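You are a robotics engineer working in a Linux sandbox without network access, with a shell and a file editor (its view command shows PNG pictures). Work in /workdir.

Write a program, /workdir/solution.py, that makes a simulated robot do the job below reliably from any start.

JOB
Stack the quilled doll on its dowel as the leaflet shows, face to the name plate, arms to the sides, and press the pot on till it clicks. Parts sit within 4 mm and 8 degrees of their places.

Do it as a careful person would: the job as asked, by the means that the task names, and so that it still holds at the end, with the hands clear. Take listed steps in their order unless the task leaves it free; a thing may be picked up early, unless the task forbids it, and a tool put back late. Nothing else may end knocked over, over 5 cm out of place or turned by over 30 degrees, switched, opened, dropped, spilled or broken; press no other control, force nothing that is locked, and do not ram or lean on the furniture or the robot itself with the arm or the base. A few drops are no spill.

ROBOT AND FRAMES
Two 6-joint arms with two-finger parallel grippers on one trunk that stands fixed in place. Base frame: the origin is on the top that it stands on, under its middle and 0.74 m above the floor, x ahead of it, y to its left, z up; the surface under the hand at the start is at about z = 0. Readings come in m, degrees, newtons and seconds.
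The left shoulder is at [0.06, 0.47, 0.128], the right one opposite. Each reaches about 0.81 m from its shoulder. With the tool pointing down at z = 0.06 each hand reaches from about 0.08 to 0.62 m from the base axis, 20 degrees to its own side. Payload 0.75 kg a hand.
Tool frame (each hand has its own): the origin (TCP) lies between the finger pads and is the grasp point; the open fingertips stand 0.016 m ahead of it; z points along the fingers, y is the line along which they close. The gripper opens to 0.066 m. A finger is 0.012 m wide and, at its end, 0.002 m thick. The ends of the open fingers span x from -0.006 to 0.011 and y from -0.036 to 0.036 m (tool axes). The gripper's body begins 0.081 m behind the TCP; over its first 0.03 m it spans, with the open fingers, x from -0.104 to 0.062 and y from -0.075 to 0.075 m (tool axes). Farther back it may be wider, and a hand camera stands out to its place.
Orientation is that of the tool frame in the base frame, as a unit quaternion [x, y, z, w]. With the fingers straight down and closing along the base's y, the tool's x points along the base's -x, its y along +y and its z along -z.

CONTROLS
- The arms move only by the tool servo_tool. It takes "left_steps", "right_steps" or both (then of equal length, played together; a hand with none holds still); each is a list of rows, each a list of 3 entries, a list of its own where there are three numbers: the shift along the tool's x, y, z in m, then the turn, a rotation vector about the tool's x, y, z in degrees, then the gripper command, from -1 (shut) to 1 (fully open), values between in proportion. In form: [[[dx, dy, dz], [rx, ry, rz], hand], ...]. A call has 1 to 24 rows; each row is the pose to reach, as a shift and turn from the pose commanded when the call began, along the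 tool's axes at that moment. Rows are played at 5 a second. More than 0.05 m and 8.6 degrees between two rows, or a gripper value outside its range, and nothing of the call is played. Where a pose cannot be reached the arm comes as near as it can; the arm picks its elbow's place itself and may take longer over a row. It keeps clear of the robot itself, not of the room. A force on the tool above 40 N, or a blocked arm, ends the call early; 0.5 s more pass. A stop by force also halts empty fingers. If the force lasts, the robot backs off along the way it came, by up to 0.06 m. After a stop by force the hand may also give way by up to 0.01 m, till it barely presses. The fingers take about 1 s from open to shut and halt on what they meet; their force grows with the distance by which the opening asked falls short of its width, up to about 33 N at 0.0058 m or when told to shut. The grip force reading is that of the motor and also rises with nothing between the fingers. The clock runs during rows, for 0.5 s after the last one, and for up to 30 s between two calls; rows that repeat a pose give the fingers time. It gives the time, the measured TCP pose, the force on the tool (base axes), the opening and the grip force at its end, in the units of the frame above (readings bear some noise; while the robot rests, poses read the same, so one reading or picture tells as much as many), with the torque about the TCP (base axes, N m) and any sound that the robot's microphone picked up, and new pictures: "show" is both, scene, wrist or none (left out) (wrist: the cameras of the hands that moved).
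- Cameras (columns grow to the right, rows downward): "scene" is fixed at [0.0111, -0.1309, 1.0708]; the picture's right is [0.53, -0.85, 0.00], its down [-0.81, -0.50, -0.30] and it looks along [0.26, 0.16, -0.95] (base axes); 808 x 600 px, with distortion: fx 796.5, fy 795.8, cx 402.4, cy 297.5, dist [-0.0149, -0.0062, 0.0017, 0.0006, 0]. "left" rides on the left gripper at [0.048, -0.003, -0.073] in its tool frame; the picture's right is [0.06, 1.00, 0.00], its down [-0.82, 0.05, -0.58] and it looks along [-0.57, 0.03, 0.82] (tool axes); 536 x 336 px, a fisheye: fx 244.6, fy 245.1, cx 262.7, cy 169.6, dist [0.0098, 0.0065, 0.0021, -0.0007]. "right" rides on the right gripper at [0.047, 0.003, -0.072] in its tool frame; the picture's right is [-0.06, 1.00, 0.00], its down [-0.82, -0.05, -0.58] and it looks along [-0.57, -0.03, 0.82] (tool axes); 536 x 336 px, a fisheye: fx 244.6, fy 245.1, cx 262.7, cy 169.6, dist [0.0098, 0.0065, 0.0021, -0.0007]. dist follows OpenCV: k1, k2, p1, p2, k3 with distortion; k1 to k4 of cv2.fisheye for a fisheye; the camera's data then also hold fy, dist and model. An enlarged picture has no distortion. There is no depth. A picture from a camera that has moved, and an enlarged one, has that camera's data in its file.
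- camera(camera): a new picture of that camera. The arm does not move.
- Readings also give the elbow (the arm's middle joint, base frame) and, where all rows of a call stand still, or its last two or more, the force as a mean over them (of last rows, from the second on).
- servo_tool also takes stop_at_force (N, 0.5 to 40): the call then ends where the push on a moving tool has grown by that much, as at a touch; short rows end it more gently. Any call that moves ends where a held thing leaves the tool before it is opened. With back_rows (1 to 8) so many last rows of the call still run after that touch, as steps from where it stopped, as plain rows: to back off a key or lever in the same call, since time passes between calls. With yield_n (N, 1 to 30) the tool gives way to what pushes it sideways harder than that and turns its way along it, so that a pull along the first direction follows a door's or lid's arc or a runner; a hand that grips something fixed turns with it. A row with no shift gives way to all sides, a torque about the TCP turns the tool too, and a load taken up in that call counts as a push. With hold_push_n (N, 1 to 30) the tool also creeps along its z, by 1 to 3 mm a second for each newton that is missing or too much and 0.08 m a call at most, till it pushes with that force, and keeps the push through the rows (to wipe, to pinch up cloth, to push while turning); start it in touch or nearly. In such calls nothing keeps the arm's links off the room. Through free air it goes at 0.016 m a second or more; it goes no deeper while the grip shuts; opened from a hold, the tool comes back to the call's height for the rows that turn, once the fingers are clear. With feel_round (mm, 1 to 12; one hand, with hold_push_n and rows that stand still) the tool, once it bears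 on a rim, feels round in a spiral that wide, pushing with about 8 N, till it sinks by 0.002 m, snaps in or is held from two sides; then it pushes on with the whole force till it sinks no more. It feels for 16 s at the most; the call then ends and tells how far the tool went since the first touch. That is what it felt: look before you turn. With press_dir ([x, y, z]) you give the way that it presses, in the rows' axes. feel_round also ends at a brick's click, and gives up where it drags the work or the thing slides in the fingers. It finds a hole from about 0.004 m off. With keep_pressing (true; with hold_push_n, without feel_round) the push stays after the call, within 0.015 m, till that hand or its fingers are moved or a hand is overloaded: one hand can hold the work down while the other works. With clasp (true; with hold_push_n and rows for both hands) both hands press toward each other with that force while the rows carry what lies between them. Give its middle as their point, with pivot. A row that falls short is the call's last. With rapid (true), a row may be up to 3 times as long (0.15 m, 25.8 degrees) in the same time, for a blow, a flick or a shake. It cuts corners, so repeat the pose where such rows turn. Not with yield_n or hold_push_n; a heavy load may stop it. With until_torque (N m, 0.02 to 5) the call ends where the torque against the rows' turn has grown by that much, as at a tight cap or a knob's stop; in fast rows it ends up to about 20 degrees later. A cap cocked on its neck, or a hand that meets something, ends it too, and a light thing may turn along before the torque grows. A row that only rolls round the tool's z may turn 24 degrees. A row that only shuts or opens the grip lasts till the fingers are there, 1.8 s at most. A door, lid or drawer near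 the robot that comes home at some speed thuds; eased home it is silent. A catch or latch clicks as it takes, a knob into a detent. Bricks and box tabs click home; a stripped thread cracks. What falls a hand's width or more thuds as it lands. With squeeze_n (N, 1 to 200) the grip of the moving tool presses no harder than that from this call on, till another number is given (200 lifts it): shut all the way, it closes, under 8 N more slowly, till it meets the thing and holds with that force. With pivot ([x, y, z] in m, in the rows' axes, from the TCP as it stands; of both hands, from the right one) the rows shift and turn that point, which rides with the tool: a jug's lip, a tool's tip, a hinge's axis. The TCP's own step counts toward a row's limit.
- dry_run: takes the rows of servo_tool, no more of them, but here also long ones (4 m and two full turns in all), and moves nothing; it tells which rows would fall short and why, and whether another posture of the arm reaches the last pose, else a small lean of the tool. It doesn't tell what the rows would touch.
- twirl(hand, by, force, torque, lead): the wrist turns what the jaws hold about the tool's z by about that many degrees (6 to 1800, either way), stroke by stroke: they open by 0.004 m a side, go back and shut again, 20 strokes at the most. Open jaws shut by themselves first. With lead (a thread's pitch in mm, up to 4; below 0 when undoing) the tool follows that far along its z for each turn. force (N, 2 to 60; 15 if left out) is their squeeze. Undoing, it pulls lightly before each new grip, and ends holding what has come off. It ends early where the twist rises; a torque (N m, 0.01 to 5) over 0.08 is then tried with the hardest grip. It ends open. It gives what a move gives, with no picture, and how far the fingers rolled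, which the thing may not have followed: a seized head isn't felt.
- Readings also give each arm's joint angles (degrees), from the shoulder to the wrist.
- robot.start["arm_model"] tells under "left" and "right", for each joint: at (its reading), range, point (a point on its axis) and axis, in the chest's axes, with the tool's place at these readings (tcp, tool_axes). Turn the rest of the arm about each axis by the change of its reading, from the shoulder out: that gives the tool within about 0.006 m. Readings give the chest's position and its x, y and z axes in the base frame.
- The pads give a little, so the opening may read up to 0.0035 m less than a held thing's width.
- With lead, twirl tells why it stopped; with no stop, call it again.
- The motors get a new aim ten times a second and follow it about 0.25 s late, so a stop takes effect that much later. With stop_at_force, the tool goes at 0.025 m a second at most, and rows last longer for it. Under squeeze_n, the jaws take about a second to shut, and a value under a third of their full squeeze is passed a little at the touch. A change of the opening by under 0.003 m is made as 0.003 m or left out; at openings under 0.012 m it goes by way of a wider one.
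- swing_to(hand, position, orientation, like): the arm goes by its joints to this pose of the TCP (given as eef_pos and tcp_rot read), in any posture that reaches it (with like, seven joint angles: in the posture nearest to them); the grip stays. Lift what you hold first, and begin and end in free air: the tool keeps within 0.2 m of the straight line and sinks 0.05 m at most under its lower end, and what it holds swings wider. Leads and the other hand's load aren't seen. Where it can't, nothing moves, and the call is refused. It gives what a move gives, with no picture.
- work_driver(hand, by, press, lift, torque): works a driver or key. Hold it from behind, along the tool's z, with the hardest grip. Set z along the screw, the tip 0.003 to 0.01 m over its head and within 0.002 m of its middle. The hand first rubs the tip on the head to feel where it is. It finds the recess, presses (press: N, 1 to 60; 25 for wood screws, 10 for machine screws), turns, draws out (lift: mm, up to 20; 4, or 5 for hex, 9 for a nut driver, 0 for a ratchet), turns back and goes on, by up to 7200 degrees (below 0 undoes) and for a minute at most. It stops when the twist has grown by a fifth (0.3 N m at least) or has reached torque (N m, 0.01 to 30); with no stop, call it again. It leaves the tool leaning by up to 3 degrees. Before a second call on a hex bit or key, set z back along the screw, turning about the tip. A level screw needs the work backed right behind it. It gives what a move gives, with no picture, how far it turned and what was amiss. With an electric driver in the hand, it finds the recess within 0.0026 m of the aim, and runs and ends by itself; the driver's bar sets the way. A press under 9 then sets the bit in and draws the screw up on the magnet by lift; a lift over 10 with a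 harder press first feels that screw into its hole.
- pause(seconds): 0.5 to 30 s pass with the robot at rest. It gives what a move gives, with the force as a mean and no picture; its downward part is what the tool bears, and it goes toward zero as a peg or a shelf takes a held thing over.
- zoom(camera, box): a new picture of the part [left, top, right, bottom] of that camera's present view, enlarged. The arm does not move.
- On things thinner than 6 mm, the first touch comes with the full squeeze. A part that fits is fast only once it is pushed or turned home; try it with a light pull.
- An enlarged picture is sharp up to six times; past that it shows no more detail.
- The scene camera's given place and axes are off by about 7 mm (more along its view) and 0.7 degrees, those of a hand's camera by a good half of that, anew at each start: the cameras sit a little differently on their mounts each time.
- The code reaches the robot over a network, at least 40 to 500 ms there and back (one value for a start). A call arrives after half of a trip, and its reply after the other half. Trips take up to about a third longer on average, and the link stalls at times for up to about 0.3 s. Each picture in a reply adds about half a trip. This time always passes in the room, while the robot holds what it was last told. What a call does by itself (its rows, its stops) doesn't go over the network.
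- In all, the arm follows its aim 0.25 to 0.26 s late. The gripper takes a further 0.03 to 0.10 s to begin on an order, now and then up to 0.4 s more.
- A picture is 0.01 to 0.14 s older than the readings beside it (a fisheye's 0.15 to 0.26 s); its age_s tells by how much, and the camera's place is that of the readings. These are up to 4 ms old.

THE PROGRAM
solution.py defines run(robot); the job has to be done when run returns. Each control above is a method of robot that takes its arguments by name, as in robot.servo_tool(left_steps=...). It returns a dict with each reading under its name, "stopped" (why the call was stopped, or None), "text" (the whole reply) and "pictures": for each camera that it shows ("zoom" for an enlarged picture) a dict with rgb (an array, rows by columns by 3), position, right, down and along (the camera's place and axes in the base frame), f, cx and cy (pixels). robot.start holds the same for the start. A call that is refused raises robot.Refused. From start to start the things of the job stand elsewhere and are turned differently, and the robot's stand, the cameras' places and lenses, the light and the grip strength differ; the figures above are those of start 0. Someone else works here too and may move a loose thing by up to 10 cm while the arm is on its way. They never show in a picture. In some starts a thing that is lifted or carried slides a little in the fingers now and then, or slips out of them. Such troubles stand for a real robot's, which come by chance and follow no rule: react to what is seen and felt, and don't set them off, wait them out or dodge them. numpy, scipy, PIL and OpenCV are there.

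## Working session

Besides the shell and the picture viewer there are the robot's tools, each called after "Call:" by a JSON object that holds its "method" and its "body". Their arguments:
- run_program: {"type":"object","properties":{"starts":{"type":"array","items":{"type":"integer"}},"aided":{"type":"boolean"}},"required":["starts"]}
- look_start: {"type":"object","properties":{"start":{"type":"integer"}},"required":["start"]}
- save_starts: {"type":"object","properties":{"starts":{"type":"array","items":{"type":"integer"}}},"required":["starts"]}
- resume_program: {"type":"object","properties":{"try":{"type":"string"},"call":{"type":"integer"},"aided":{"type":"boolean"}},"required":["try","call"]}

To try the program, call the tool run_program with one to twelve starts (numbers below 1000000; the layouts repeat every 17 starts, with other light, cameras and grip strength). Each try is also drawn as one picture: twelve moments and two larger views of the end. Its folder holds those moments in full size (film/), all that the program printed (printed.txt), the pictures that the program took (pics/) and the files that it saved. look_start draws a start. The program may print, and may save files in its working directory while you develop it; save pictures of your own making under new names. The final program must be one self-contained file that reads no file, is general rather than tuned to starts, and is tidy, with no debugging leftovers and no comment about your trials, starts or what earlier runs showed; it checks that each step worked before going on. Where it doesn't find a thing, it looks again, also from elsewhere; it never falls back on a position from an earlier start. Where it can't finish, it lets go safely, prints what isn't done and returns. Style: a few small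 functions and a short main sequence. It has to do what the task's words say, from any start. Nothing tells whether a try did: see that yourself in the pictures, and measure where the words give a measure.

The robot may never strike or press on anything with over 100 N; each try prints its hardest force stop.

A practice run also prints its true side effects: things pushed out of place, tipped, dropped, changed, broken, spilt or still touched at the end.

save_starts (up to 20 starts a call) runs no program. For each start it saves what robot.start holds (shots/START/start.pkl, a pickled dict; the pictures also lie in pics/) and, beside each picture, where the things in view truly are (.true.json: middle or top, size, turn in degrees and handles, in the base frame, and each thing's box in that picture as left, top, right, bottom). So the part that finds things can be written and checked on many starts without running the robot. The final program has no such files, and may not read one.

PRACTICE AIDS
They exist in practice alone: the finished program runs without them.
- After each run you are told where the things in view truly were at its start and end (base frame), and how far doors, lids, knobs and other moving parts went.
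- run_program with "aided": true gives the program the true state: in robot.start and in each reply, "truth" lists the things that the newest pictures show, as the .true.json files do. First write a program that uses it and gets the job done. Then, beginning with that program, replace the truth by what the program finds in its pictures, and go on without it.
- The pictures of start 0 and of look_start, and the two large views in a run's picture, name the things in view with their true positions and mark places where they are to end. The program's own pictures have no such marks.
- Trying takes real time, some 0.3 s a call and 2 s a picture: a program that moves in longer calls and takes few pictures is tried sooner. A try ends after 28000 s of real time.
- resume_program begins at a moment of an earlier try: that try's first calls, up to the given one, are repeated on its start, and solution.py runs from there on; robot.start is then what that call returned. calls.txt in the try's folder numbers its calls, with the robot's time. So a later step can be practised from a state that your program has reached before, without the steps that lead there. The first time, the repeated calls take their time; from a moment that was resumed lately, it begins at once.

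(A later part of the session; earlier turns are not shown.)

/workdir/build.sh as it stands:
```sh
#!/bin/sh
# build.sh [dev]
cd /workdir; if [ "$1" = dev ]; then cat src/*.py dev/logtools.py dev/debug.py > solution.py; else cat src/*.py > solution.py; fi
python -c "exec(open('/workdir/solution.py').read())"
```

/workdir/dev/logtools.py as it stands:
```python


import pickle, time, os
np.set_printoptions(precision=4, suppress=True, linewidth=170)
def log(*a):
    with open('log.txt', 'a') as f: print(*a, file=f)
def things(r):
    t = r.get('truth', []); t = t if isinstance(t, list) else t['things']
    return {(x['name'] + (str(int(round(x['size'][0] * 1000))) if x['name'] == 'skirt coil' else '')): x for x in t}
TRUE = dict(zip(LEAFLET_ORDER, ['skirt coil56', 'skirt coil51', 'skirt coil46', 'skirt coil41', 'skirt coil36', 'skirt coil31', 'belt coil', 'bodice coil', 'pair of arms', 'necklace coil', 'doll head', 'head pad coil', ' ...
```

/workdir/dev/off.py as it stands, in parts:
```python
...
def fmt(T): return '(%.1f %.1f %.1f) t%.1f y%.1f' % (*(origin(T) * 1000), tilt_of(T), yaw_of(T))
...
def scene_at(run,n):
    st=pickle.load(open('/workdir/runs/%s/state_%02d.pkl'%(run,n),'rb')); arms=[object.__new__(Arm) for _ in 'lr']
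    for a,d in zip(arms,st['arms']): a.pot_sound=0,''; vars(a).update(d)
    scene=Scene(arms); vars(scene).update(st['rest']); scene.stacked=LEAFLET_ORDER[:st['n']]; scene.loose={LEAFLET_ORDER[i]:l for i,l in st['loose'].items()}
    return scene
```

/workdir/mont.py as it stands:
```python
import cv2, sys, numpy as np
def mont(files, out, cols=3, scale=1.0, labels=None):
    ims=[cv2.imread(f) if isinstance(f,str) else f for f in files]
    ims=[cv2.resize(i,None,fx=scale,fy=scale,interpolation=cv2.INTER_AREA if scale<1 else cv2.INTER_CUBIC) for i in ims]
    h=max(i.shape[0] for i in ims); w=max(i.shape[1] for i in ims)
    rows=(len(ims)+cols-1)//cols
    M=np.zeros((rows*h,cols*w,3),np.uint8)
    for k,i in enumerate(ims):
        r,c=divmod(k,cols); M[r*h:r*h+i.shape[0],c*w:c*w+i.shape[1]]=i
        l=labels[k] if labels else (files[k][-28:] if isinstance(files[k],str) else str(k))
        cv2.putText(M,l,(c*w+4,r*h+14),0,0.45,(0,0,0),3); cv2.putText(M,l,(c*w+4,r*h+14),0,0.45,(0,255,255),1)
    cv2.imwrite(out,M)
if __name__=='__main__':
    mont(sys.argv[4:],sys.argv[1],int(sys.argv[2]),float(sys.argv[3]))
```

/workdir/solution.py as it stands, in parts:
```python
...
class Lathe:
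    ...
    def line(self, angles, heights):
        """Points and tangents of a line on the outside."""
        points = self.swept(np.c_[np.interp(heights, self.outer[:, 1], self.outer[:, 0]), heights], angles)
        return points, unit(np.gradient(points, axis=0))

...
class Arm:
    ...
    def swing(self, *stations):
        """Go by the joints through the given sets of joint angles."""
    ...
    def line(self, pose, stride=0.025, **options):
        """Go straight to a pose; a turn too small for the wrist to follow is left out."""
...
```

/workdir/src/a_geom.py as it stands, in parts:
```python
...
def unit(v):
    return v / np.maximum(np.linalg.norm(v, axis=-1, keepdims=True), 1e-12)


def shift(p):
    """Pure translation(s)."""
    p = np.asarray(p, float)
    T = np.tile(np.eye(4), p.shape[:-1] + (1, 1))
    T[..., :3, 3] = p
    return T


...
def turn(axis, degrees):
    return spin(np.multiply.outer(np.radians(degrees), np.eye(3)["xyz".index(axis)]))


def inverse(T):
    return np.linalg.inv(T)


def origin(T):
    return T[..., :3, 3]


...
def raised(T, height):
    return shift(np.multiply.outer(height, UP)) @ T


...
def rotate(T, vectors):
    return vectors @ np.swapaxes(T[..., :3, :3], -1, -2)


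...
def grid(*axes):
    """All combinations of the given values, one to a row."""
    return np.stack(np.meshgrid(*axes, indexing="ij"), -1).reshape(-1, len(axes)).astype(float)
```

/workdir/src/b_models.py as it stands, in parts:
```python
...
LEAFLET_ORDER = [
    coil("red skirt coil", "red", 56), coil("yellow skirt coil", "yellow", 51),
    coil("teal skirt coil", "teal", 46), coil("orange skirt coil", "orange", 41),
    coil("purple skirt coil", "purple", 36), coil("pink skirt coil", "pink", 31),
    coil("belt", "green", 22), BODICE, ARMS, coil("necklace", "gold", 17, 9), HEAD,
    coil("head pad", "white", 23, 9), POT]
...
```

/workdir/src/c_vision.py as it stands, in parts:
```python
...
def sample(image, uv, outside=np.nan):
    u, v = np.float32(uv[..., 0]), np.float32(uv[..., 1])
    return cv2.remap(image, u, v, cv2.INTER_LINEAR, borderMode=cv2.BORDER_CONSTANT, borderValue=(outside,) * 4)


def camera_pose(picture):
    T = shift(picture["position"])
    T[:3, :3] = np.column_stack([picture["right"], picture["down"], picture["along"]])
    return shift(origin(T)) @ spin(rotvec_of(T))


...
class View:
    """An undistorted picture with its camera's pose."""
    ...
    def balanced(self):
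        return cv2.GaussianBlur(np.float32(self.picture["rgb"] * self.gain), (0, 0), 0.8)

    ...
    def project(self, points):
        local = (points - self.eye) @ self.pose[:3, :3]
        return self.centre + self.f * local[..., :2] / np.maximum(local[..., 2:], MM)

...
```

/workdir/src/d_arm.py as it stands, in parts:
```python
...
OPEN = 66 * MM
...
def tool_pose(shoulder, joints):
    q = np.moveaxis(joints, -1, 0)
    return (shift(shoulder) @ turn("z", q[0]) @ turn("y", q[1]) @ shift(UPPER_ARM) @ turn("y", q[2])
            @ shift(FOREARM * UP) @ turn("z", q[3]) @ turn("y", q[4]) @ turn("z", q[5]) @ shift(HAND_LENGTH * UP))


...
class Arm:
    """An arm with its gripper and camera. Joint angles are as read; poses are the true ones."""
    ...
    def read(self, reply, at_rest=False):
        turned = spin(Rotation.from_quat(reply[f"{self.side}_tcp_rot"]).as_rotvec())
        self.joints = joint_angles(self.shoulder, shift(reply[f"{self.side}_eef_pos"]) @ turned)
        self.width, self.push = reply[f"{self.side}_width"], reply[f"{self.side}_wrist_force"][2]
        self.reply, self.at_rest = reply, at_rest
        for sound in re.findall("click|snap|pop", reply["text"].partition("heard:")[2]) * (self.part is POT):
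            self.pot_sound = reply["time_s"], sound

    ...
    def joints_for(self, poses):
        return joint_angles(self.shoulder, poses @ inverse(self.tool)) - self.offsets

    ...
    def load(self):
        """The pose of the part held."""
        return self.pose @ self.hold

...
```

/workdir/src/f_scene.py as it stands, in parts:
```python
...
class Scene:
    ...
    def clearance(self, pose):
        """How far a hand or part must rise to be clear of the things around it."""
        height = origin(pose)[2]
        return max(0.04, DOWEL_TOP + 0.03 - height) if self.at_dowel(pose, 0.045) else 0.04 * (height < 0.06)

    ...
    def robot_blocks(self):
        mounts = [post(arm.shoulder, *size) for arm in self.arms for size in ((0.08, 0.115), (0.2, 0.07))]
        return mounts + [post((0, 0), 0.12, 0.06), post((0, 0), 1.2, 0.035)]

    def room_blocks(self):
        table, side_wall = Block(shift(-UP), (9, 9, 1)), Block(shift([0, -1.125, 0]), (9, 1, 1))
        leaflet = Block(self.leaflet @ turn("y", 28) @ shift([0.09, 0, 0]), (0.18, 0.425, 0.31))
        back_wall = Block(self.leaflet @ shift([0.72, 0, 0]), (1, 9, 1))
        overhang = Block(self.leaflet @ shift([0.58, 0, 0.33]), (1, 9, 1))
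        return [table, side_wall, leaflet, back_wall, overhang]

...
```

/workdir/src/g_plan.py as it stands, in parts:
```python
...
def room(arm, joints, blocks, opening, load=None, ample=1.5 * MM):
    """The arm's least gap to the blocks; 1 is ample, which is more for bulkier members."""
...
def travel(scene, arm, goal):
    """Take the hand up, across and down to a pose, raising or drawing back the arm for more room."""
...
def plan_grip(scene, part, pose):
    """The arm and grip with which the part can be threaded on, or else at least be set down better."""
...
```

View /workdir/runs/027_start114/film.png

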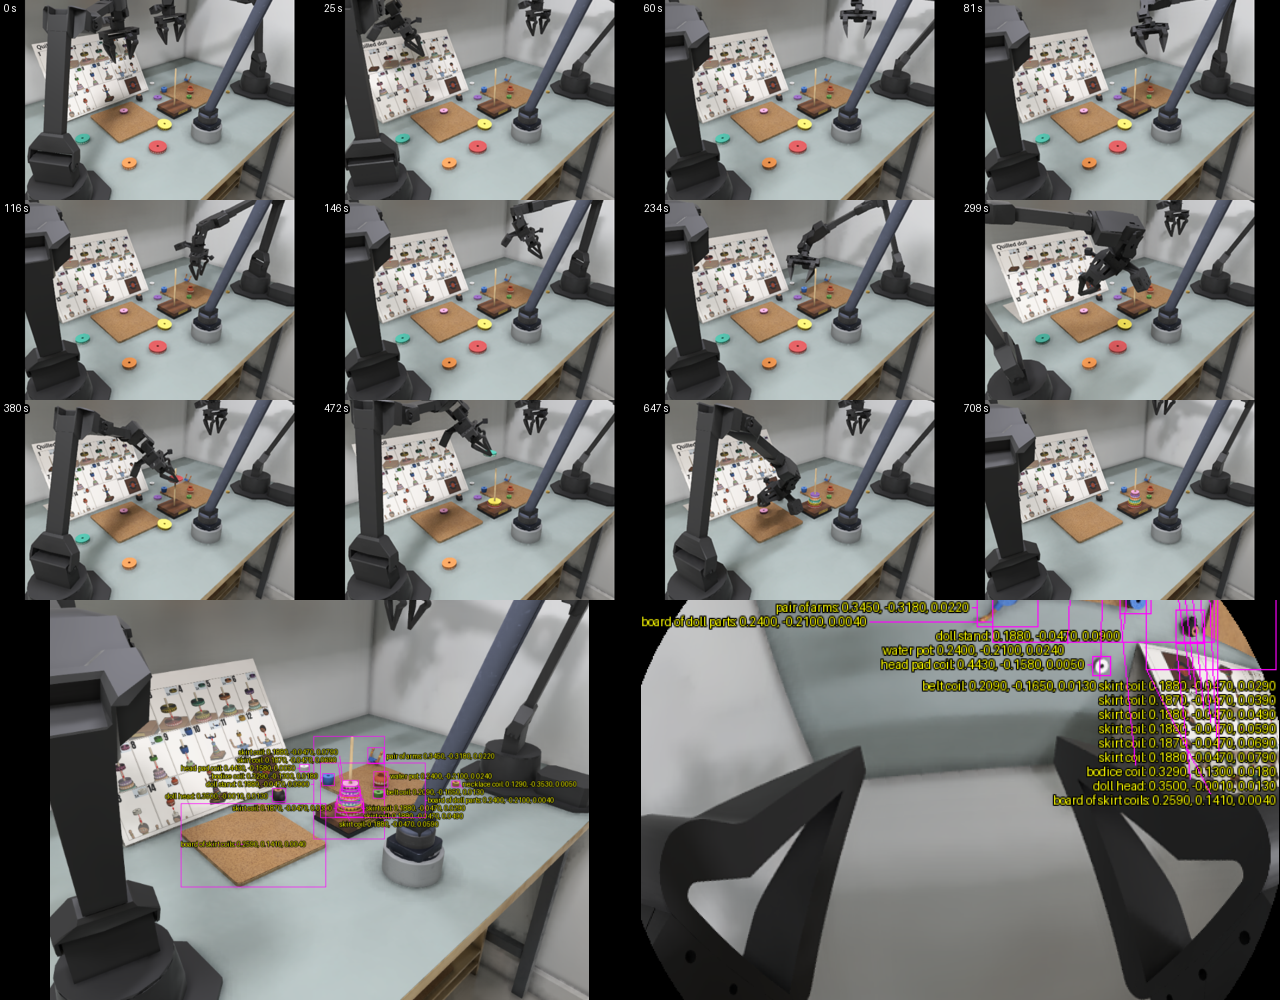

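View /workdir/runs/027_start114/pics/451_scene.png

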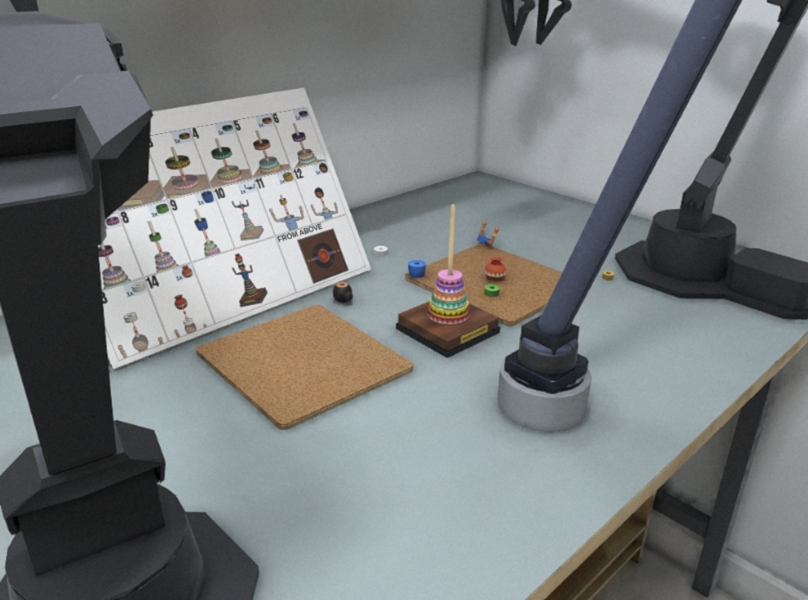

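```bash
cd /workdir; cat > dev/t41.py <<'E'
exec(open('/workdir/dev/off.py').read())
sc=scene_at('026_start114',6); L,R=sc.arms
for a in sc.arms: a.joints=a.joints_for(a.home); a.width=OPEN
part=LEAFLET_ORDER[6]; pl=sc.loose[part][0]; arm,g=plan_grip(sc,part,pl)
def follow(self,path,**k):
    for i,q in enumerate(path): print(i,np.round(q,0),fmt(tool_pose(self.shoulder,q)),[round(float(room(self,q,[b],OPEN,None,.02)),1) for b in sc.room_blocks()+sc.robot_blocks()[-1:]])
Arm.follow=follow
travel(sc,arm,raised(pl@g,sc.clearance(pl)))
E
python dev/t41.py
```

```text
0 [ 14. -27. 111.  -0.  94.  11.] (276.9 -416.5 250.4) t178.4 y2.9 [10.7, 2.2, 12.5, 8.5, 3.2, 12.5]
1 [ 14. -27. 111.  -0.  94.  11.] (276.9 -416.5 250.4) t178.4 y2.9 [10.7, 2.2, 12.5, 8.5, 3.2, 12.5]
2 [ 18. -26. 112.  -2.  94.   8.] (276.5 -409.3 247.3) t177.7 y9.8 [10.5, 2.0, 12.1, 8.5, 3.2, 12.4]
3 [ 21. -25. 112.  -4.  93.   4.] (275.9 -402.0 244.4) t176.1 y16.9 [10.3, 1.8, 11.5, 8.6, 3.3, 12.0]
4 [ 24. -25. 112.  -6.  93.   0.] (275.2 -394.6 241.6) t174.3 y23.9 [10.1, 1.6, 10.9, 8.7, 3.4, 11.7]
5 [ 28. -24. 112.  -8.  93.  -4.] (274.4 -387.0 239.1) t172.4 y31.1 [10.0, 1.5, 10.5, 8.9, 3.6, 11.3]
6 [ 31. -23. 112.  -9.  93.  -7.] (273.3 -379.2 236.7) t170.5 y38.3 [9.8, 1.3, 10.1, 9.2, 3.9, 10.9]
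7 [ 34. -23. 112. -11.  93. -11.] (272.0 -371.2 234.6) t168.6 y45.7 [9.7, 1.2, 9.8, 9.5, 4.2, 10.4]
8 [ 38. -22. 112. -13.  93. -15.] (270.4 -363.1 232.6) t166.7 y53.1 [9.6, 1.1, 9.6, 9.6, 4.6, 10.0]
9 [ 41. -22. 113. -15.  93. -19.] (268.6 -354.7 230.7) t164.8 y60.5 [9.5, 1.0, 9.5, 9.8, 5.1, 9.5]
10 [ 45. -21. 113. -17.  93. -22.] (266.4 -346.1 229.1) t162.9 y68.1 [9.3, 0.9, 9.4, 10.1, 5.5, 9.1]
11 [ 48. -20. 113. -18.  92. -26.] (263.9 -337.3 227.7) t161.0 y75.7 [9.3, 0.9, 9.5, 10.3, 5.6, 8.6]
12 [ 51. -20. 113. -20.  92. -30.] (261.1 -328.3 226.4) t159.1 y83.3 [9.2, 0.8, 9.6, 10.6, 5.7, 8.1]
13 [ 55. -19. 113. -22.  92. -33.] (257.8 -319.1 225.3) t157.2 y90.9 [9.1, 0.8, 9.9, 10.9, 5.9, 7.7]
14 [ 58. -18. 113. -24.  92. -37.] (254.1 -309.8 224.3) t155.2 y98.6 [9.0, 0.8, 10.2, 11.3, 6.2, 7.2]
15 [ 62. -18. 113. -26.  92. -41.] (249.9 -300.2 223.5) t153.3 y106.2 [9.0, 0.8, 10.0, 11.5, 6.4, 6.7]
16 [ 65. -17. 114. -27.  92. -45.] (245.2 -290.5 222.9) t151.4 y113.7 [9.0, 0.8, 9.9, 11.9, 6.8, 6.2]
17 [ 68. -16. 114. -29.  92. -48.] (239.9 -280.7 222.5) t149.5 y121.2 [9.0, 0.8, 9.8, 12.2, 7.1, 5.7]
18 [ 72. -16. 114. -31.  92. -52.] (234.0 -270.9 222.2) t147.6 y128.5 [9.0, 0.9, 9.8, 12.6, 7.6, 5.3]
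19 [ 75. -15. 114. -33.  92. -56.] (227.5 -260.9 222.0) t145.8 y135.8 [9.0, 0.9, 10.0, 13.1, 8.0, 4.8]
20 [ 79. -14. 114. -35.  91. -60.] (220.3 -251.0 222.0) t143.9 y142.9 [8.9, 1.0, 10.1, 13.6, 8.6, 4.4]
21 [ 82. -14. 114. -36.  91. -63.] (212.3 -241.1 222.1) t142.0 y149.8 [8.7, 1.0, 10.4, 14.2, 9.1, 4.0]
22 [ 85. -13. 114. -38.  91. -67.] (203.7 -231.2 222.3) t140.1 y156.7 [8.5, 1.1, 10.8, 14.7, 9.7, 3.6]
23 [ 89. -13. 114. -40.  91. -71.] (194.2 -221.6 222.7) t138.2 y163.3 [8.4, 1.2, 11.2, 15.3, 10.4, 3.3]
0 [ 89. -13. 114. -40.  91. -71.] (194.2 -221.6 222.7) t138.2 y163.3 [8.4, 1.2, 11.2, 15.3, 10.4, 3.3]
1 [ 89.  -9. 115. -40.  88. -68.] (195.6 -207.4 202.3) t137.9 y163.4 [7.6, 1.8, 10.7, 15.2, 10.5, 2.9]
2 [ 89.  -5. 116. -41.  85. -65.] (196.6 -194.8 180.8) t137.6 y163.4 [6.8, 2.4, 10.2, 15.2, 10.7, 2.6]
3 [ 89.  -2. 116. -41.  82. -63.] (197.1 -183.8 158.3) t137.6 y163.5 [5.9, 3.0, 9.8, 15.2, 10.8, 2.3]
4 [ 89.   2. 117. -42.  78. -60.] (197.1 -174.5 134.9) t137.6 y163.5 [5.0, 3.5, 9.3, 15.2, 10.9, 2.0]
5 [ 89.   5. 117. -42.  75. -57.] (196.7 -167.0 110.7) t137.9 y163.5 [4.1, 4.1, 8.9, 15.2, 11.1, 1.8]
6 [ 89.   9. 118. -42.  72. -54.] (195.8 -161.3 85.9) t138.2 y163.5 [3.2, 4.7, 8.5, 15.2, 11.2, 1.7]
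7 [ 89.  13. 118. -43.  69. -52.] (194.4 -157.5 60.6) t138.7 y163.3 [2.3, 5.3, 8.0, 15.2, 11.1, 1.6]
```

```bash
cd /workdir && ./build.sh >/dev/null; cat >> solution.py <<'E'


def run(robot):
    L, R = Arm(robot, "left"), Arm(robot, "right")
    L.line(L.home); R.line(R.home)
    for q in ([60, -15, 115, 0, 20, -70], [60, -15, 115, 0, 20, 70], [30, -35, 135, 0, 20, 0]):
        R.swing(np.array(q, float)); robot.pause(seconds=0.5); robot.camera(camera="right")
E
```

```text
(no output)
```

Call:
{"method": "run_program", "body": {"starts": [114], "aided": true}}

```text
start 114: the program ran to its end; ended at 24 s after 11 calls; force stops 0; side effects: none; picture: runs/028_start114/film.png
truly, at the start (base frame, m): doll stand middle [0.187, -0.045, 0.09], turned -93.0 degrees; skirt coil middle [0.06, 0.168, 0.005], turned -118.0 degrees; skirt coil middle [0.131, 0.067, 0.01], turned 40.0 degrees; skirt coil middle [0.258, 0.318, 0.005], turned -13.0 degrees; skirt coil middle [0.062, 0.278, 0.005], turned 123.0 degrees; skirt coil middle [0.308, -0.069, 0.005], turned -57.0 degrees; skirt coil middle [0.302, 0.119, 0.013], turned 22.0 degrees; belt coil middle [0.209, -0.165, 0.013], turned 109.0 degrees; bodice coil middle [0.329, -0.13, 0.018], turned -83.0 degrees; pair of arms middle [0.345, -0.318, 0.022], turned 144.0 degrees; necklace coil middle [0.129, -0.353, 0.005], turned -57.0 degrees; doll head middle [0.35, -0.001, 0.013], turned 84.0 degrees; head pad coil middle [0.443, -0.158, 0.005], turned -84.0 degrees; water pot middle [0.24, -0.21, 0.024], turned -90.0 degrees; doll leaflet middle [0.493, 0.114, 0.133], turned -90.0 degrees; board of skirt coils middle [0.259, 0.141, 0.004], turned -94.0 degrees
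truly, at the end (base frame, m): doll stand middle [0.187, -0.045, 0.09], turned -93.0 degrees; skirt coil middle [0.06, 0.168, 0.005], turned -118.0 degrees; skirt coil middle [0.131, 0.067, 0.01], turned 40.0 degrees; skirt coil middle [0.258, 0.318, 0.005], turned -13.0 degrees; skirt coil middle [0.062, 0.278, 0.005], turned 123.0 degrees; skirt coil middle [0.308, -0.069, 0.005], turned -57.0 degrees; skirt coil middle [0.302, 0.119, 0.013], turned 22.0 degrees; belt coil middle [0.209, -0.165, 0.013], turned 109.0 degrees; bodice coil middle [0.329, -0.13, 0.018], turned -83.0 degrees; pair of arms middle [0.345, -0.318, 0.022], turned 144.0 degrees; necklace coil middle [0.129, -0.353, 0.005], turned -57.0 degrees; doll head middle [0.35, -0.001, 0.013], turned 84.0 degrees; head pad coil middle [0.443, -0.158, 0.005], turned -84.0 degrees; water pot middle [0.24, -0.21, 0.024], turned -90.0 degrees; board of doll parts middle [0.24, -0.21, 0.004], turned -90.0 degrees; board of skirt coils middle [0.259, 0.141, 0.004], turned -94.0 degrees
```

```bash
cd /workdir && ./build.sh >/dev/null; ls runs/028_start114/pics; python mont.py v/a.png 2 1 $(ls runs/028_start114/pics/*right.png)
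```

```text
000_left.json
000_left.png
000_right.json
000_right.png
000_scene.json
000_scene.png
007_right.json
007_right.png
011_right.json
011_right.png
015_right.json
015_right.png
```

View /workdir/v/a.png

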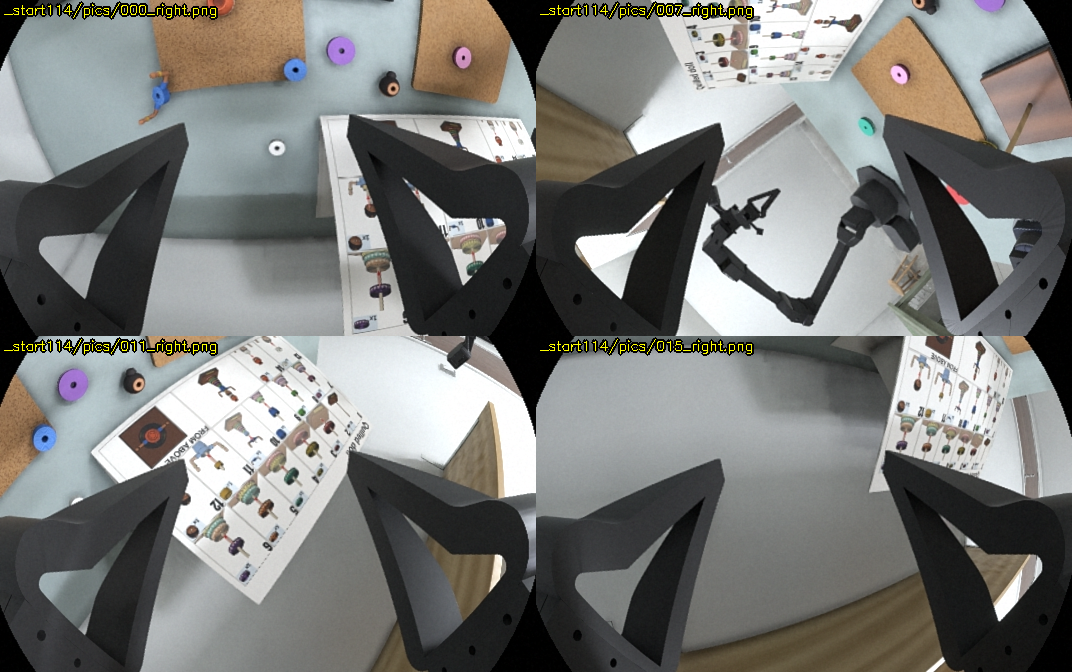

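```bash
cd /workdir && python - <<'E'
import json,numpy as np,cv2
np.set_printoptions(precision=3,suppress=True)
def ray(n,uv):
    c=json.load(open(f'runs/028_start114/pics/{n}_right.json')); K=np.array([[c['f'],0,c['cx']],[0,c['fy'],c['cy']],[0,0,1]])
    x,y=cv2.fisheye.undistortPoints(np.array([[uv]],float),K,np.array(c['dist']))[0,0]
    d=x*np.array(c['right'])+y*np.array(c['down'])+np.array(c['along']); return np.array(c['position']),d/np.linalg.norm(d)
for n,uv,w in(('011',(443,130),'back corner'),('011',(352,332),'back edge'),('015',(200,297),'back edge'),('007',(89,135),'back corner'),('011',(491,66),'front corner'),('011',(492,250),'front edge'),('015',(484,286),'front edge'),('007',(124,200),'front edge')):
    p,d=ray(n,uv); print(n,w,p,d,'x=.66:',p+d*(.66-p[0])/d[0],'z=.45:',p+d*(.45-p[2])/d[2],'z=.5:',p+d*(.5-p[2])/d[2])
p,d=ray('000',(240,238)); print('wall',p-d*p[2]/d[2])
E
python mont.py v/a.png 4 0.4 $(for i in 0 1 2 3 4 5 6 7 8 9 10 11 13 14 15 16; do ls shots/$i/pics/*scene.png; done)
```

```text
011 back corner [ 0.208 -0.119  0.308] [0.557 0.785 0.271] x=.66: [0.66  0.518 0.528] z=.45: [0.5   0.292 0.45 ] z=.5: [0.602 0.437 0.5  ]
011 back edge [ 0.208 -0.119  0.308] [0.928 0.066 0.367] x=.66: [ 0.66  -0.087  0.487] z=.45: [ 0.567 -0.093  0.45 ] z=.5: [ 0.693 -0.084  0.5  ]
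015 back edge [ 0.283 -0.341  0.254] [0.827 0.13  0.548] x=.66: [ 0.66  -0.282  0.504] z=.45: [ 0.579 -0.294  0.45 ] z=.5: [ 0.654 -0.283  0.5  ]
007 back corner [ 0.288 -0.169  0.299] [0.446 0.849 0.284] x=.66: [0.66  0.539 0.536] z=.45: [0.525 0.282 0.45 ] z=.5: [0.604 0.431 0.5  ]
011 front corner [ 0.208 -0.119  0.308] [0.283 0.907 0.311] x=.66: [0.66  1.328 0.803] z=.45: [0.338 0.296 0.45 ] z=.5: [0.384 0.442 0.5  ]
011 front edge [ 0.208 -0.119  0.308] [0.613 0.483 0.625] x=.66: [0.66  0.237 0.768] z=.45: [ 0.348 -0.009  0.45 ] z=.5: [0.397 0.03  0.5  ]
015 front edge [ 0.283 -0.341  0.254] [0.098 0.866 0.489] x=.66: [0.66  2.983 2.132] z=.45: [0.322 0.006 0.45 ] z=.5: [0.332 0.095 0.5  ]
007 front edge [ 0.288 -0.169  0.299] [0.177 0.931 0.318] x=.66: [0.66  1.781 0.966] z=.45: [0.373 0.272 0.45 ] z=.5: [0.4   0.419 0.5  ]
wall [ 0.656 -0.222  0.   ]
```

View /workdir/v/a.png

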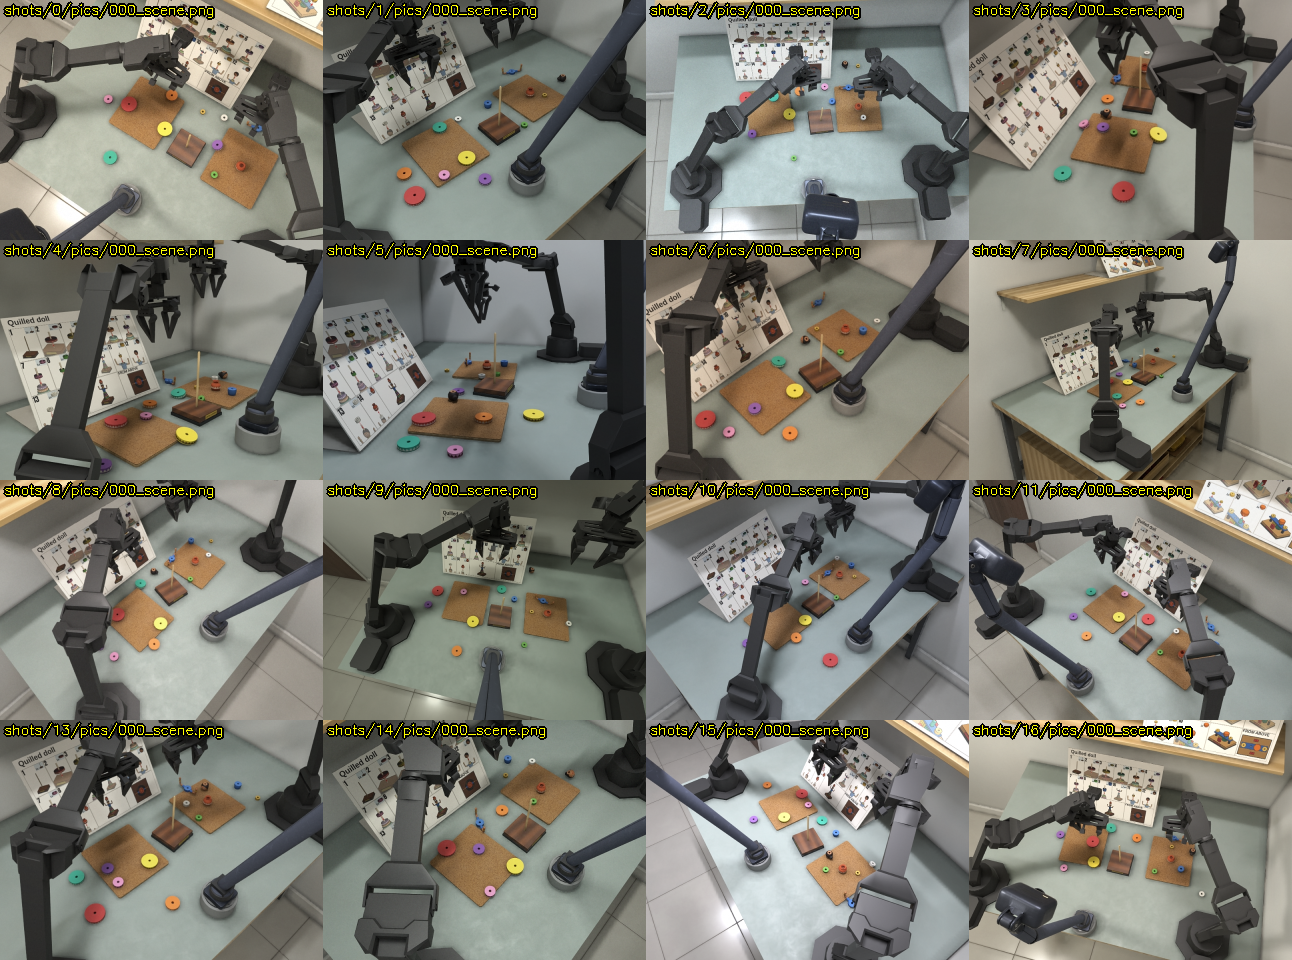

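```bash
cd /workdir && cat > dev/t42.py <<'E'
exec(open('/workdir/dev/off.py').read())
import json
pts={0:[(580,0),(805,142)],8:[(0,122),(227,0)],10:[(0,85),(165,0)],11:[(457,17),(805,242)],15:[(510,0),(805,182)],16:[(177,32),(785,132)],7:[(127,165),(485,80)]}
A,b,rs=[],[],[]
for s in range(17):
    TH={}
    for f in glob.glob(f'shots/{s}/pics/*.true.json'): TH.update(things({'truth':json.load(open(f))}))
    l=TH.get('doll leaflet')
    if not l: print(s,'no leaflet'); continue
    F=shift([*l['centre'][:2],0])@turn('z',l['yaw']+90)@shift([-.098,0,0]); print(s,fmt(F),end='; ')
    c=pickle.load(open(f'shots/{s}/start.pkl','rb'))['pictures']['scene']
    for u,v in pts.get(s,[]):
        C=inverse(F)@camera_pose(c); d=rotate(C,np.array([(u-c['cx'])/c['f'],(v-c['cy'])/c['f'],1])); p=origin(C)
        n=unit(np.array([-d[2],d[0]])); A.append(n); b.append(n@p[[0,2]]); rs.append((s,p,d))
x=np.linalg.lstsq(np.array(A),np.array(b),rcond=None)[0]; print(x,(np.array(A)@x-b).round(3))
print([(s,round((p+d*(x[0]-p[0])/d[0])[1],2)) for s,p,d in rs])
E
python dev/t42.py
```

```text
0 no leaflet
1 (407.7 45.1 0.0) t0.0 y7.0; 2 (489.0 107.7 0.0) t0.0 y-1.0; 3 no leaflet
4 (383.0 109.7 0.0) t0.0 y-1.0; 5 no leaflet
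6 (323.2 118.2 0.0) t0.0 y4.0; 7 no leaflet
8 (408.0 98.7 0.0) t0.0 y-1.0; 9 (387.0 122.0 0.0) t0.0 y-0.0; 10 no leaflet
11 (484.1 103.1 0.0) t0.0 y-3.0; 12 (395.0 114.0 0.0) t0.0 y-0.0; 13 (439.0 35.3 0.0) t0.0 y1.0; 14 (405.2 89.8 0.0) t0.0 y-4.0; 15 (404.1 110.6 0.0) t0.0 y2.0; 16 no leaflet
[-0.0212  0.5092] [-0.001 -0.    -0.047 -0.009  0.034  0.022]
[(8, np.float64(0.27)), (8, np.float64(0.03)), (11, np.float64(-0.02)), (11, np.float64(-0.52)), (15, np.float64(-0.12)), (15, np.float64(-0.48))]
```

```bash
cd /workdir && cat > dev/t42.py <<'E'
exec(open('/workdir/dev/off.py').read())
pts={0:[(580,0),(805,142)],8:[(0,122),(227,0)],10:[(0,85),(165,0)],11:[(457,17),(805,242)],15:[(510,0),(805,182)],16:[(177,32),(785,132)],7:[(127,165),(485,80)]}
S={int(f.split('/')[1].split('start')[1])%17:f.split('/')[1] for f in sorted(glob.glob('runs/0[12]*/state_00.pkl'))}
for s in sorted(S):
    sc=scene_at(S[s],0); F=sc.leaflet; print(s,fmt(F),'stand',fmt(sc.stand),[fmt(b)[:-12] for b in sc.boards if origin(b)[1]<0])
    c=pickle.load(open(f'shots/{s}/start.pkl','rb'))['pictures']['scene']
    for u,v in pts.get(s,[]):
        C=inverse(F)@camera_pose(c); d=rotate(C,np.array([(u-c['cx'])/c['f'],(v-c['cy'])/c['f'],1])); p=origin(C)
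        print('     ',p.round(2),*[(p+d*(z-p[2])/d[2]).round(3) for z in (.52,.56,.6)])
E
python dev/t42.py
```

```text
0 (453.5 78.0 0.0) t0.0 y-0.0 stand (249.7 -73.6 2.1) t0.0 y-179.7 ['(290.5 -258.0 0.']
      [-0.44 -0.21  1.07] [ 0.002 -0.105  0.52 ] [-0.031 -0.112  0.56 ] [-0.063 -0.12   0.6  ]
      [-0.44 -0.21  1.07] [-0.022 -0.314  0.52 ] [-0.053 -0.307  0.56 ] [-0.083 -0.299  0.6  ]
1 (398.0 39.7 0.0) t0.0 y6.0 stand (193.1 -77.8 -0.9) t0.0 y179.7 ['(248.5 -279.0 0.']
2 (489.5 106.8 0.0) t0.0 y-2.0 stand (283.0 -46.1 2.1) t0.0 y-176.4 ['(338.5 -211.5 0.0)']
3 (510.5 101.1 0.0) t0.0 y-4.0 stand (315.9 -42.1 2.3) t0.0 y-176.6 ['(344.5 -213.0 0.0)']
4 (380.0 111.0 0.0) t0.0 y-0.0 stand (201.5 -20.4 -3.0) t0.0 y178.3 ['(241.0 -207.0 0.']
5 (498.5 132.3 0.0) t0.0 y-2.0 stand (287.2 -29.7 -1.2) t0.0 y168.2 ['(338.5 -208.5 0.0)']
6 (321.5 113.4 0.0) t0.0 y4.0 stand (122.9 -14.2 1.0) t0.0 y170.4 ['(199.0 -220.5 0.0)']
7 (431.0 133.8 0.0) t0.0 y-2.0 stand (247.6 -23.9 -0.9) t0.0 y179.9 ['(305.5 -193.5 0.']
      [-1.1   1.    0.83] [-0.123  0.453  0.52 ] [-0.25   0.524  0.56 ] [-0.376  0.595  0.6  ]
      [-1.1   1.    0.83] [-0.131 -0.365  0.52 ] [-0.256 -0.188  0.56 ] [-0.381 -0.011  0.6  ]
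8 (407.0 94.8 0.0) t0.0 y-2.0 stand (229.8 -20.0 0.6) t0.0 y169.5 ['(251.5 -204.0 0.']
      [-0.54  0.31  0.88] [-0.039  0.275  0.52 ] [-0.096  0.279  0.56 ] [-0.152  0.282  0.6  ]
      [-0.54  0.31  0.88] [-0.036  0.045  0.52 ] [-0.092  0.075  0.56 ] [-0.149  0.104  0.6  ]
9 (380.0 130.2 0.0) t0.0 y2.0 stand (190.2 -2.0 -1.5) t0.0 y-178.2 ['(239.5 -202.5 0.']
10 (452.1 102.1 0.0) t0.0 y10.0 stand (235.7 -16.1 2.3) t0.0 y-178.1 ['(292.0 -208.5 0.']
      [-0.73  0.66  1.  ] [0.093 0.299 0.52 ] [0.024 0.329 0.56 ] [-0.045  0.36   0.6  ]
      [-0.73  0.66  1.  ] [0.099 0.051 0.52 ] [0.03  0.103 0.56 ] [-0.04   0.154  0.6  ]
11 (479.0 105.3 0.0) t0.0 y-2.0 stand (273.2 -24.6 1.1) t0.0 y-178.5 ['(337.0 -208.5 0.0)']
      [-0.73 -0.63  1.11] [0.047 0.03  0.52 ] [-0.006 -0.015  0.56 ] [-0.058 -0.06   0.6  ]
      [-0.73 -0.63  1.11] [-0.024 -0.521  0.52 ] [-0.072 -0.529  0.56 ] [-0.12  -0.536  0.6  ]
12 (395.0 108.0 0.0) t0.0 y-0.0 stand (196.2 -43.5 -1.9) t0.0 y176.7 ['(238.0 -213.0 0.0)']
13 (437.0 38.7 0.0) t0.0 y2.0 stand (258.7 -67.6 3.1) t0.0 y-171.5 ['(289.0 -258.0 0.']
14 (408.5 90.6 0.0) t0.0 y-4.0 stand (187.6 -34.2 -0.4) t0.0 y179.8 ['(244.0 -211.5 0.']
15 (398.0 112.2 0.0) t0.0 y2.0 stand (202.8 -38.9 1.1) t0.0 y172.8 ['(245.5 -214.5 0.']
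      [-0.5  -0.58  0.85] [-0.083 -0.182  0.52 ] [-0.134 -0.23   0.56 ] [-0.184 -0.277  0.6  ]
      [-0.5  -0.58  0.85] [-0.066 -0.496  0.52 ] [-0.119 -0.506  0.56 ] [-0.171 -0.516  0.6  ]
16 (500.0 40.5 0.0) t0.0 y-0.0 stand (291.6 -72.6 2.5) t0.0 y179.9 ['(358.0 -283.5 0.']
      [-0.74 -0.28  1.29] [-0.053  0.202  0.52 ] [-0.088  0.176  0.56 ] [-0.124  0.151  0.6  ]
      [-0.74 -0.28  1.29] [-0.017 -0.574  0.52 ] [-0.055 -0.559  0.56 ] [-0.092 -0.544  0.6  ]
```

```bash
cd /workdir && python - <<'E'
import json,glob,collections,numpy as np
D=collections.defaultdict(dict)
for f in glob.glob('runs/*/pics/000_scene.json')+glob.glob('shots/*/pics/000_scene.json'):
    s=int(f.split('/')[1].split('start')[-1]); D[s%17][s]=np.round(json.load(open(f))['position'],2).tolist()
for k in (0,6,7,12,15): print(k,D[k])
import pickle
for s in range(17):
    st=pickle.load(open(f'shots/{s}/start.pkl','rb')); print(s,np.round(st['left_eef_pos'],2),np.round(st['right_eef_pos'],2),end='; ')
E
```

```text
0 {0: [0.01, -0.13, 1.07], 17: [-0.14, 0.22, 1.36], 102: [-0.37, 0.63, 0.34]}
6 {23: [-0.25, 0.39, 0.88], 6: [-0.32, 0.48, 0.78], 40: [-0.21, -0.38, 0.91], 108: [-0.31, 0.42, 0.83]}
7 {7: [-0.63, 1.17, 0.83], 109: [-0.1, 0.02, 1.0]}
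12 {12: [-0.28, 0.53, 0.66], 114: [-0.37, 0.58, 0.47]}
15 {100: [-0.04, -0.06, 1.02], 32: [-0.41, 0.84, 1.42], 15: [-0.08, -0.48, 0.85]}
0 [0.34 0.08 0.22] [ 0.36 -0.22  0.22]; 1 [0.34 0.1  0.22] [ 0.3  -0.18  0.25]; 2 [0.35 0.04 0.22] [ 0.29 -0.21  0.28]; 3 [0.32 0.14 0.27] [ 0.32 -0.14  0.25]; 4 [0.29 0.01 0.21] [ 0.29 -0.21  0.31]; 5 [0.31 0.17 0.29] [ 0.34 -0.08  0.22]; 6 [0.35 0.07 0.22] [ 0.34 -0.24  0.22]; 7 [0.33 0.14 0.22] [ 0.33 -0.13  0.22]; 8 [0.33 0.12 0.22] [ 0.36 -0.21  0.22]; 9 [0.35 0.06 0.22] [ 0.28 -0.22  0.32]; 10 [0.29 0.01 0.21] [ 0.34 -0.24  0.22]; 11 [0.37 0.2  0.22] [ 0.32 -0.15  0.27]; 12 [0.33 0.12 0.22] [ 0.32 -0.14  0.22]; 13 [0.34 0.09 0.22] [ 0.31 -0.16  0.22]; 14 [0.3  0.19 0.29] [ 0.34 -0.11  0.22]; 15 [0.35 0.06 0.22] [ 0.32 -0.27  0.32]; 16 [0.29 0.04 0.27] [ 0.29 -0.3   0.34]; 
```

Call:
{"method": "save_starts", "body": {"starts": [1706,1723,1740,1757,1774,1704,1721,1738,1755,1772,1709,1726,1743,1760,1777,1715,1732,1749,1766,1783]}}

```text
shots/1706: start.pkl, pics/000_scene.true.json, pics/000_right.true.json, pics/000_left.true.json
shots/1723: start.pkl, pics/000_scene.true.json, pics/000_right.true.json, pics/000_left.true.json
shots/1740: start.pkl, pics/000_scene.true.json, pics/000_right.true.json, pics/000_left.true.json
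shots/1757: start.pkl, pics/000_scene.true.json, pics/000_right.true.json, pics/000_left.true.json
shots/1774: start.pkl, pics/000_scene.true.json, pics/000_right.true.json, pics/000_left.true.json
shots/1704: start.pkl, pics/000_scene.true.json, pics/000_right.true.json, pics/000_left.true.json
shots/1721: start.pkl, pics/000_scene.true.json, pics/000_right.true.json, pics/000_left.true.json
shots/1738: start.pkl, pics/000_scene.true.json, pics/000_right.true.json, pics/000_left.true.json
shots/1755: start.pkl, pics/000_scene.true.json, pics/000_right.true.json, pics/000_left.true.json
shots/1772: start.pkl, pics/000_scene.true.json, pics/000_right.true.json, pics/000_left.true.json
shots/1709: start.pkl, pics/000_scene.true.json, pics/000_right.true.json, pics/000_left.true.json
shots/1726: start.pkl, pics/000_scene.true.json, pics/000_right.true.json, pics/000_left.true.json
shots/1743: start.pkl, pics/000_scene.true.json, pics/000_right.true.json, pics/000_left.true.json
shots/1760: start.pkl, pics/000_scene.true.json, pics/000_right.true.json, pics/000_left.true.json
shots/1777: start.pkl, pics/000_scene.true.json, pics/000_right.true.json, pics/000_left.true.json
shots/1715: start.pkl, pics/000_scene.true.json, pics/000_right.true.json, pics/000_left.true.json
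shots/1732: start.pkl, pics/000_scene.true.json, pics/000_right.true.json, pics/000_left.true.json
shots/1749: start.pkl, pics/000_scene.true.json, pics/000_right.true.json, pics/000_left.true.json
shots/1766: start.pkl, pics/000_scene.true.json, pics/000_right.true.json, pics/000_left.true.json
shots/1783: start.pkl, pics/000_scene.true.json, pics/000_right.true.json, pics/000_left.true.json
```

```bash
cd /workdir && cat > dev/t43.py <<'E'
exec(open('/workdir/dev/off.py').read())
import json,collections,warnings; warnings.simplefilter('ignore')
D=collections.defaultdict(dict)
for f in glob.glob('runs/*/pics/000_scene.json')+glob.glob('shots/*/pics/000_scene.json'):
    s=int(f.split('/')[1].split('start')[-1]); D[s%17][s]=f
LX=[453,400,489,510,381,498,322,431,407,383,452,481,395,438,407,400,500]
X,Z,W=grid(np.arange(.25,.6,.005),np.arange(.38,.65,.005),np.arange(-8,9,1.)).T
Y=np.linspace(-.5,.45,40)
def P(dx,dz): return np.stack([X[:,None]+dx-np.radians(W)[:,None]*Y,Y+0*X[:,None],Z[:,None]+dz+0*Y],-1)
for k in range(17):
    tot=0; per=[]
    for s,f in D[k].items():
        c=json.load(open(f)); c['rgb']=cv2.imread(f[:-4]+'png')[:,:,::-1]; v=View(c,camera_pose(c),np.ones(3)/255)
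        r=v.balanced(); wood=np.float32(np.clip((r[...,0]-r[...,2])/(r[...,0]+.02),0,.4)*(r[...,1]>.68*r[...,0])*(r[...,0]>.3))
        d=np.nansum(sample(wood,v.project(P(0,.006)))-sample(wood,v.project(P(-.004,-.006))),1); per.append(d); tot=tot+np.sign(d)*np.sqrt(abs(d))*(abs(d)>1.5)
    i=np.argmax(tot); print(k,'leaflet',LX[k],'edge x %.3f z %.3f yaw %d'%(X[i],Z[i],W[i]),[round(float(d[i]),1) for d in per if d[i]>1])
E
python dev/t43.py
```

```text
Traceback (most recent call last):
  File "/workdir/dev/t43.py", line 15, in <module>
    d=np.nansum(sample(wood,v.project(P(0,.006)))-sample(wood,v.project(P(-.004,-.006))),1); per.append(d); tot=tot+np.sign(d)*np.sqrt(abs(d))*(abs(d)>1.5)
                ~~~~~~^^^^^^^^^^^^^^^^^^^^^^^^^^^
  File "all", line 345, in sample
cv2.error: OpenCV(4.12.0) /io/opencv/modules/imgproc/src/imgwarp.cpp:1713: error: (-215:Assertion failed) dst.cols < SHRT_MAX && dst.rows < SHRT_MAX && src.cols < SHRT_MAX && src.rows < SHRT_MAX in function 'remap'
```

```bash
cd /workdir && sed -i 's/np.arange(.25,.6,.005),np.arange(.38,.65,.005),np.arange(-8,9,1.)/np.arange(.28,.56,.006),np.arange(.41,.62,.006),np.arange(-8,9,1.)/' dev/t43.py && python dev/t43.py
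```

```text
0 leaflet 453 edge x 0.502 z 0.446 yaw 1 [2.5, 5.1, 2.8]
1 leaflet 400 edge x 0.280 z 0.410 yaw -8 []
2 leaflet 489 edge x 0.538 z 0.494 yaw 0 [8.5]
3 leaflet 510 edge x 0.370 z 0.452 yaw -6 [1.7]
4 leaflet 381 edge x 0.298 z 0.494 yaw 3 [10.0, 9.4]
5 leaflet 498 edge x 0.280 z 0.410 yaw -8 []
6 leaflet 322 edge x 0.412 z 0.458 yaw 1 [3.3, 2.3, 1.0, 2.4, 1.3, 4.3, 3.0]
7 leaflet 431 edge x 0.466 z 0.476 yaw 1 [10.3]
8 leaflet 407 edge x 0.400 z 0.500 yaw -1 [2.7, 6.3]
9 leaflet 383 edge x 0.304 z 0.464 yaw 6 [1.7]
10 leaflet 452 edge x 0.490 z 0.476 yaw 0 [6.9, 7.9]
11 leaflet 481 edge x 0.538 z 0.470 yaw 1 [9.0]
12 leaflet 395 edge x 0.280 z 0.410 yaw -8 []
13 leaflet 438 edge x 0.280 z 0.410 yaw -8 []
14 leaflet 407 edge x 0.430 z 0.464 yaw 0 [5.8, 8.4]
15 leaflet 400 edge x 0.466 z 0.458 yaw 0 [11.5, 2.4, 2.6, 9.4, 1.5]
16 leaflet 500 edge x 0.544 z 0.440 yaw 1 [9.7, 3.1]
```

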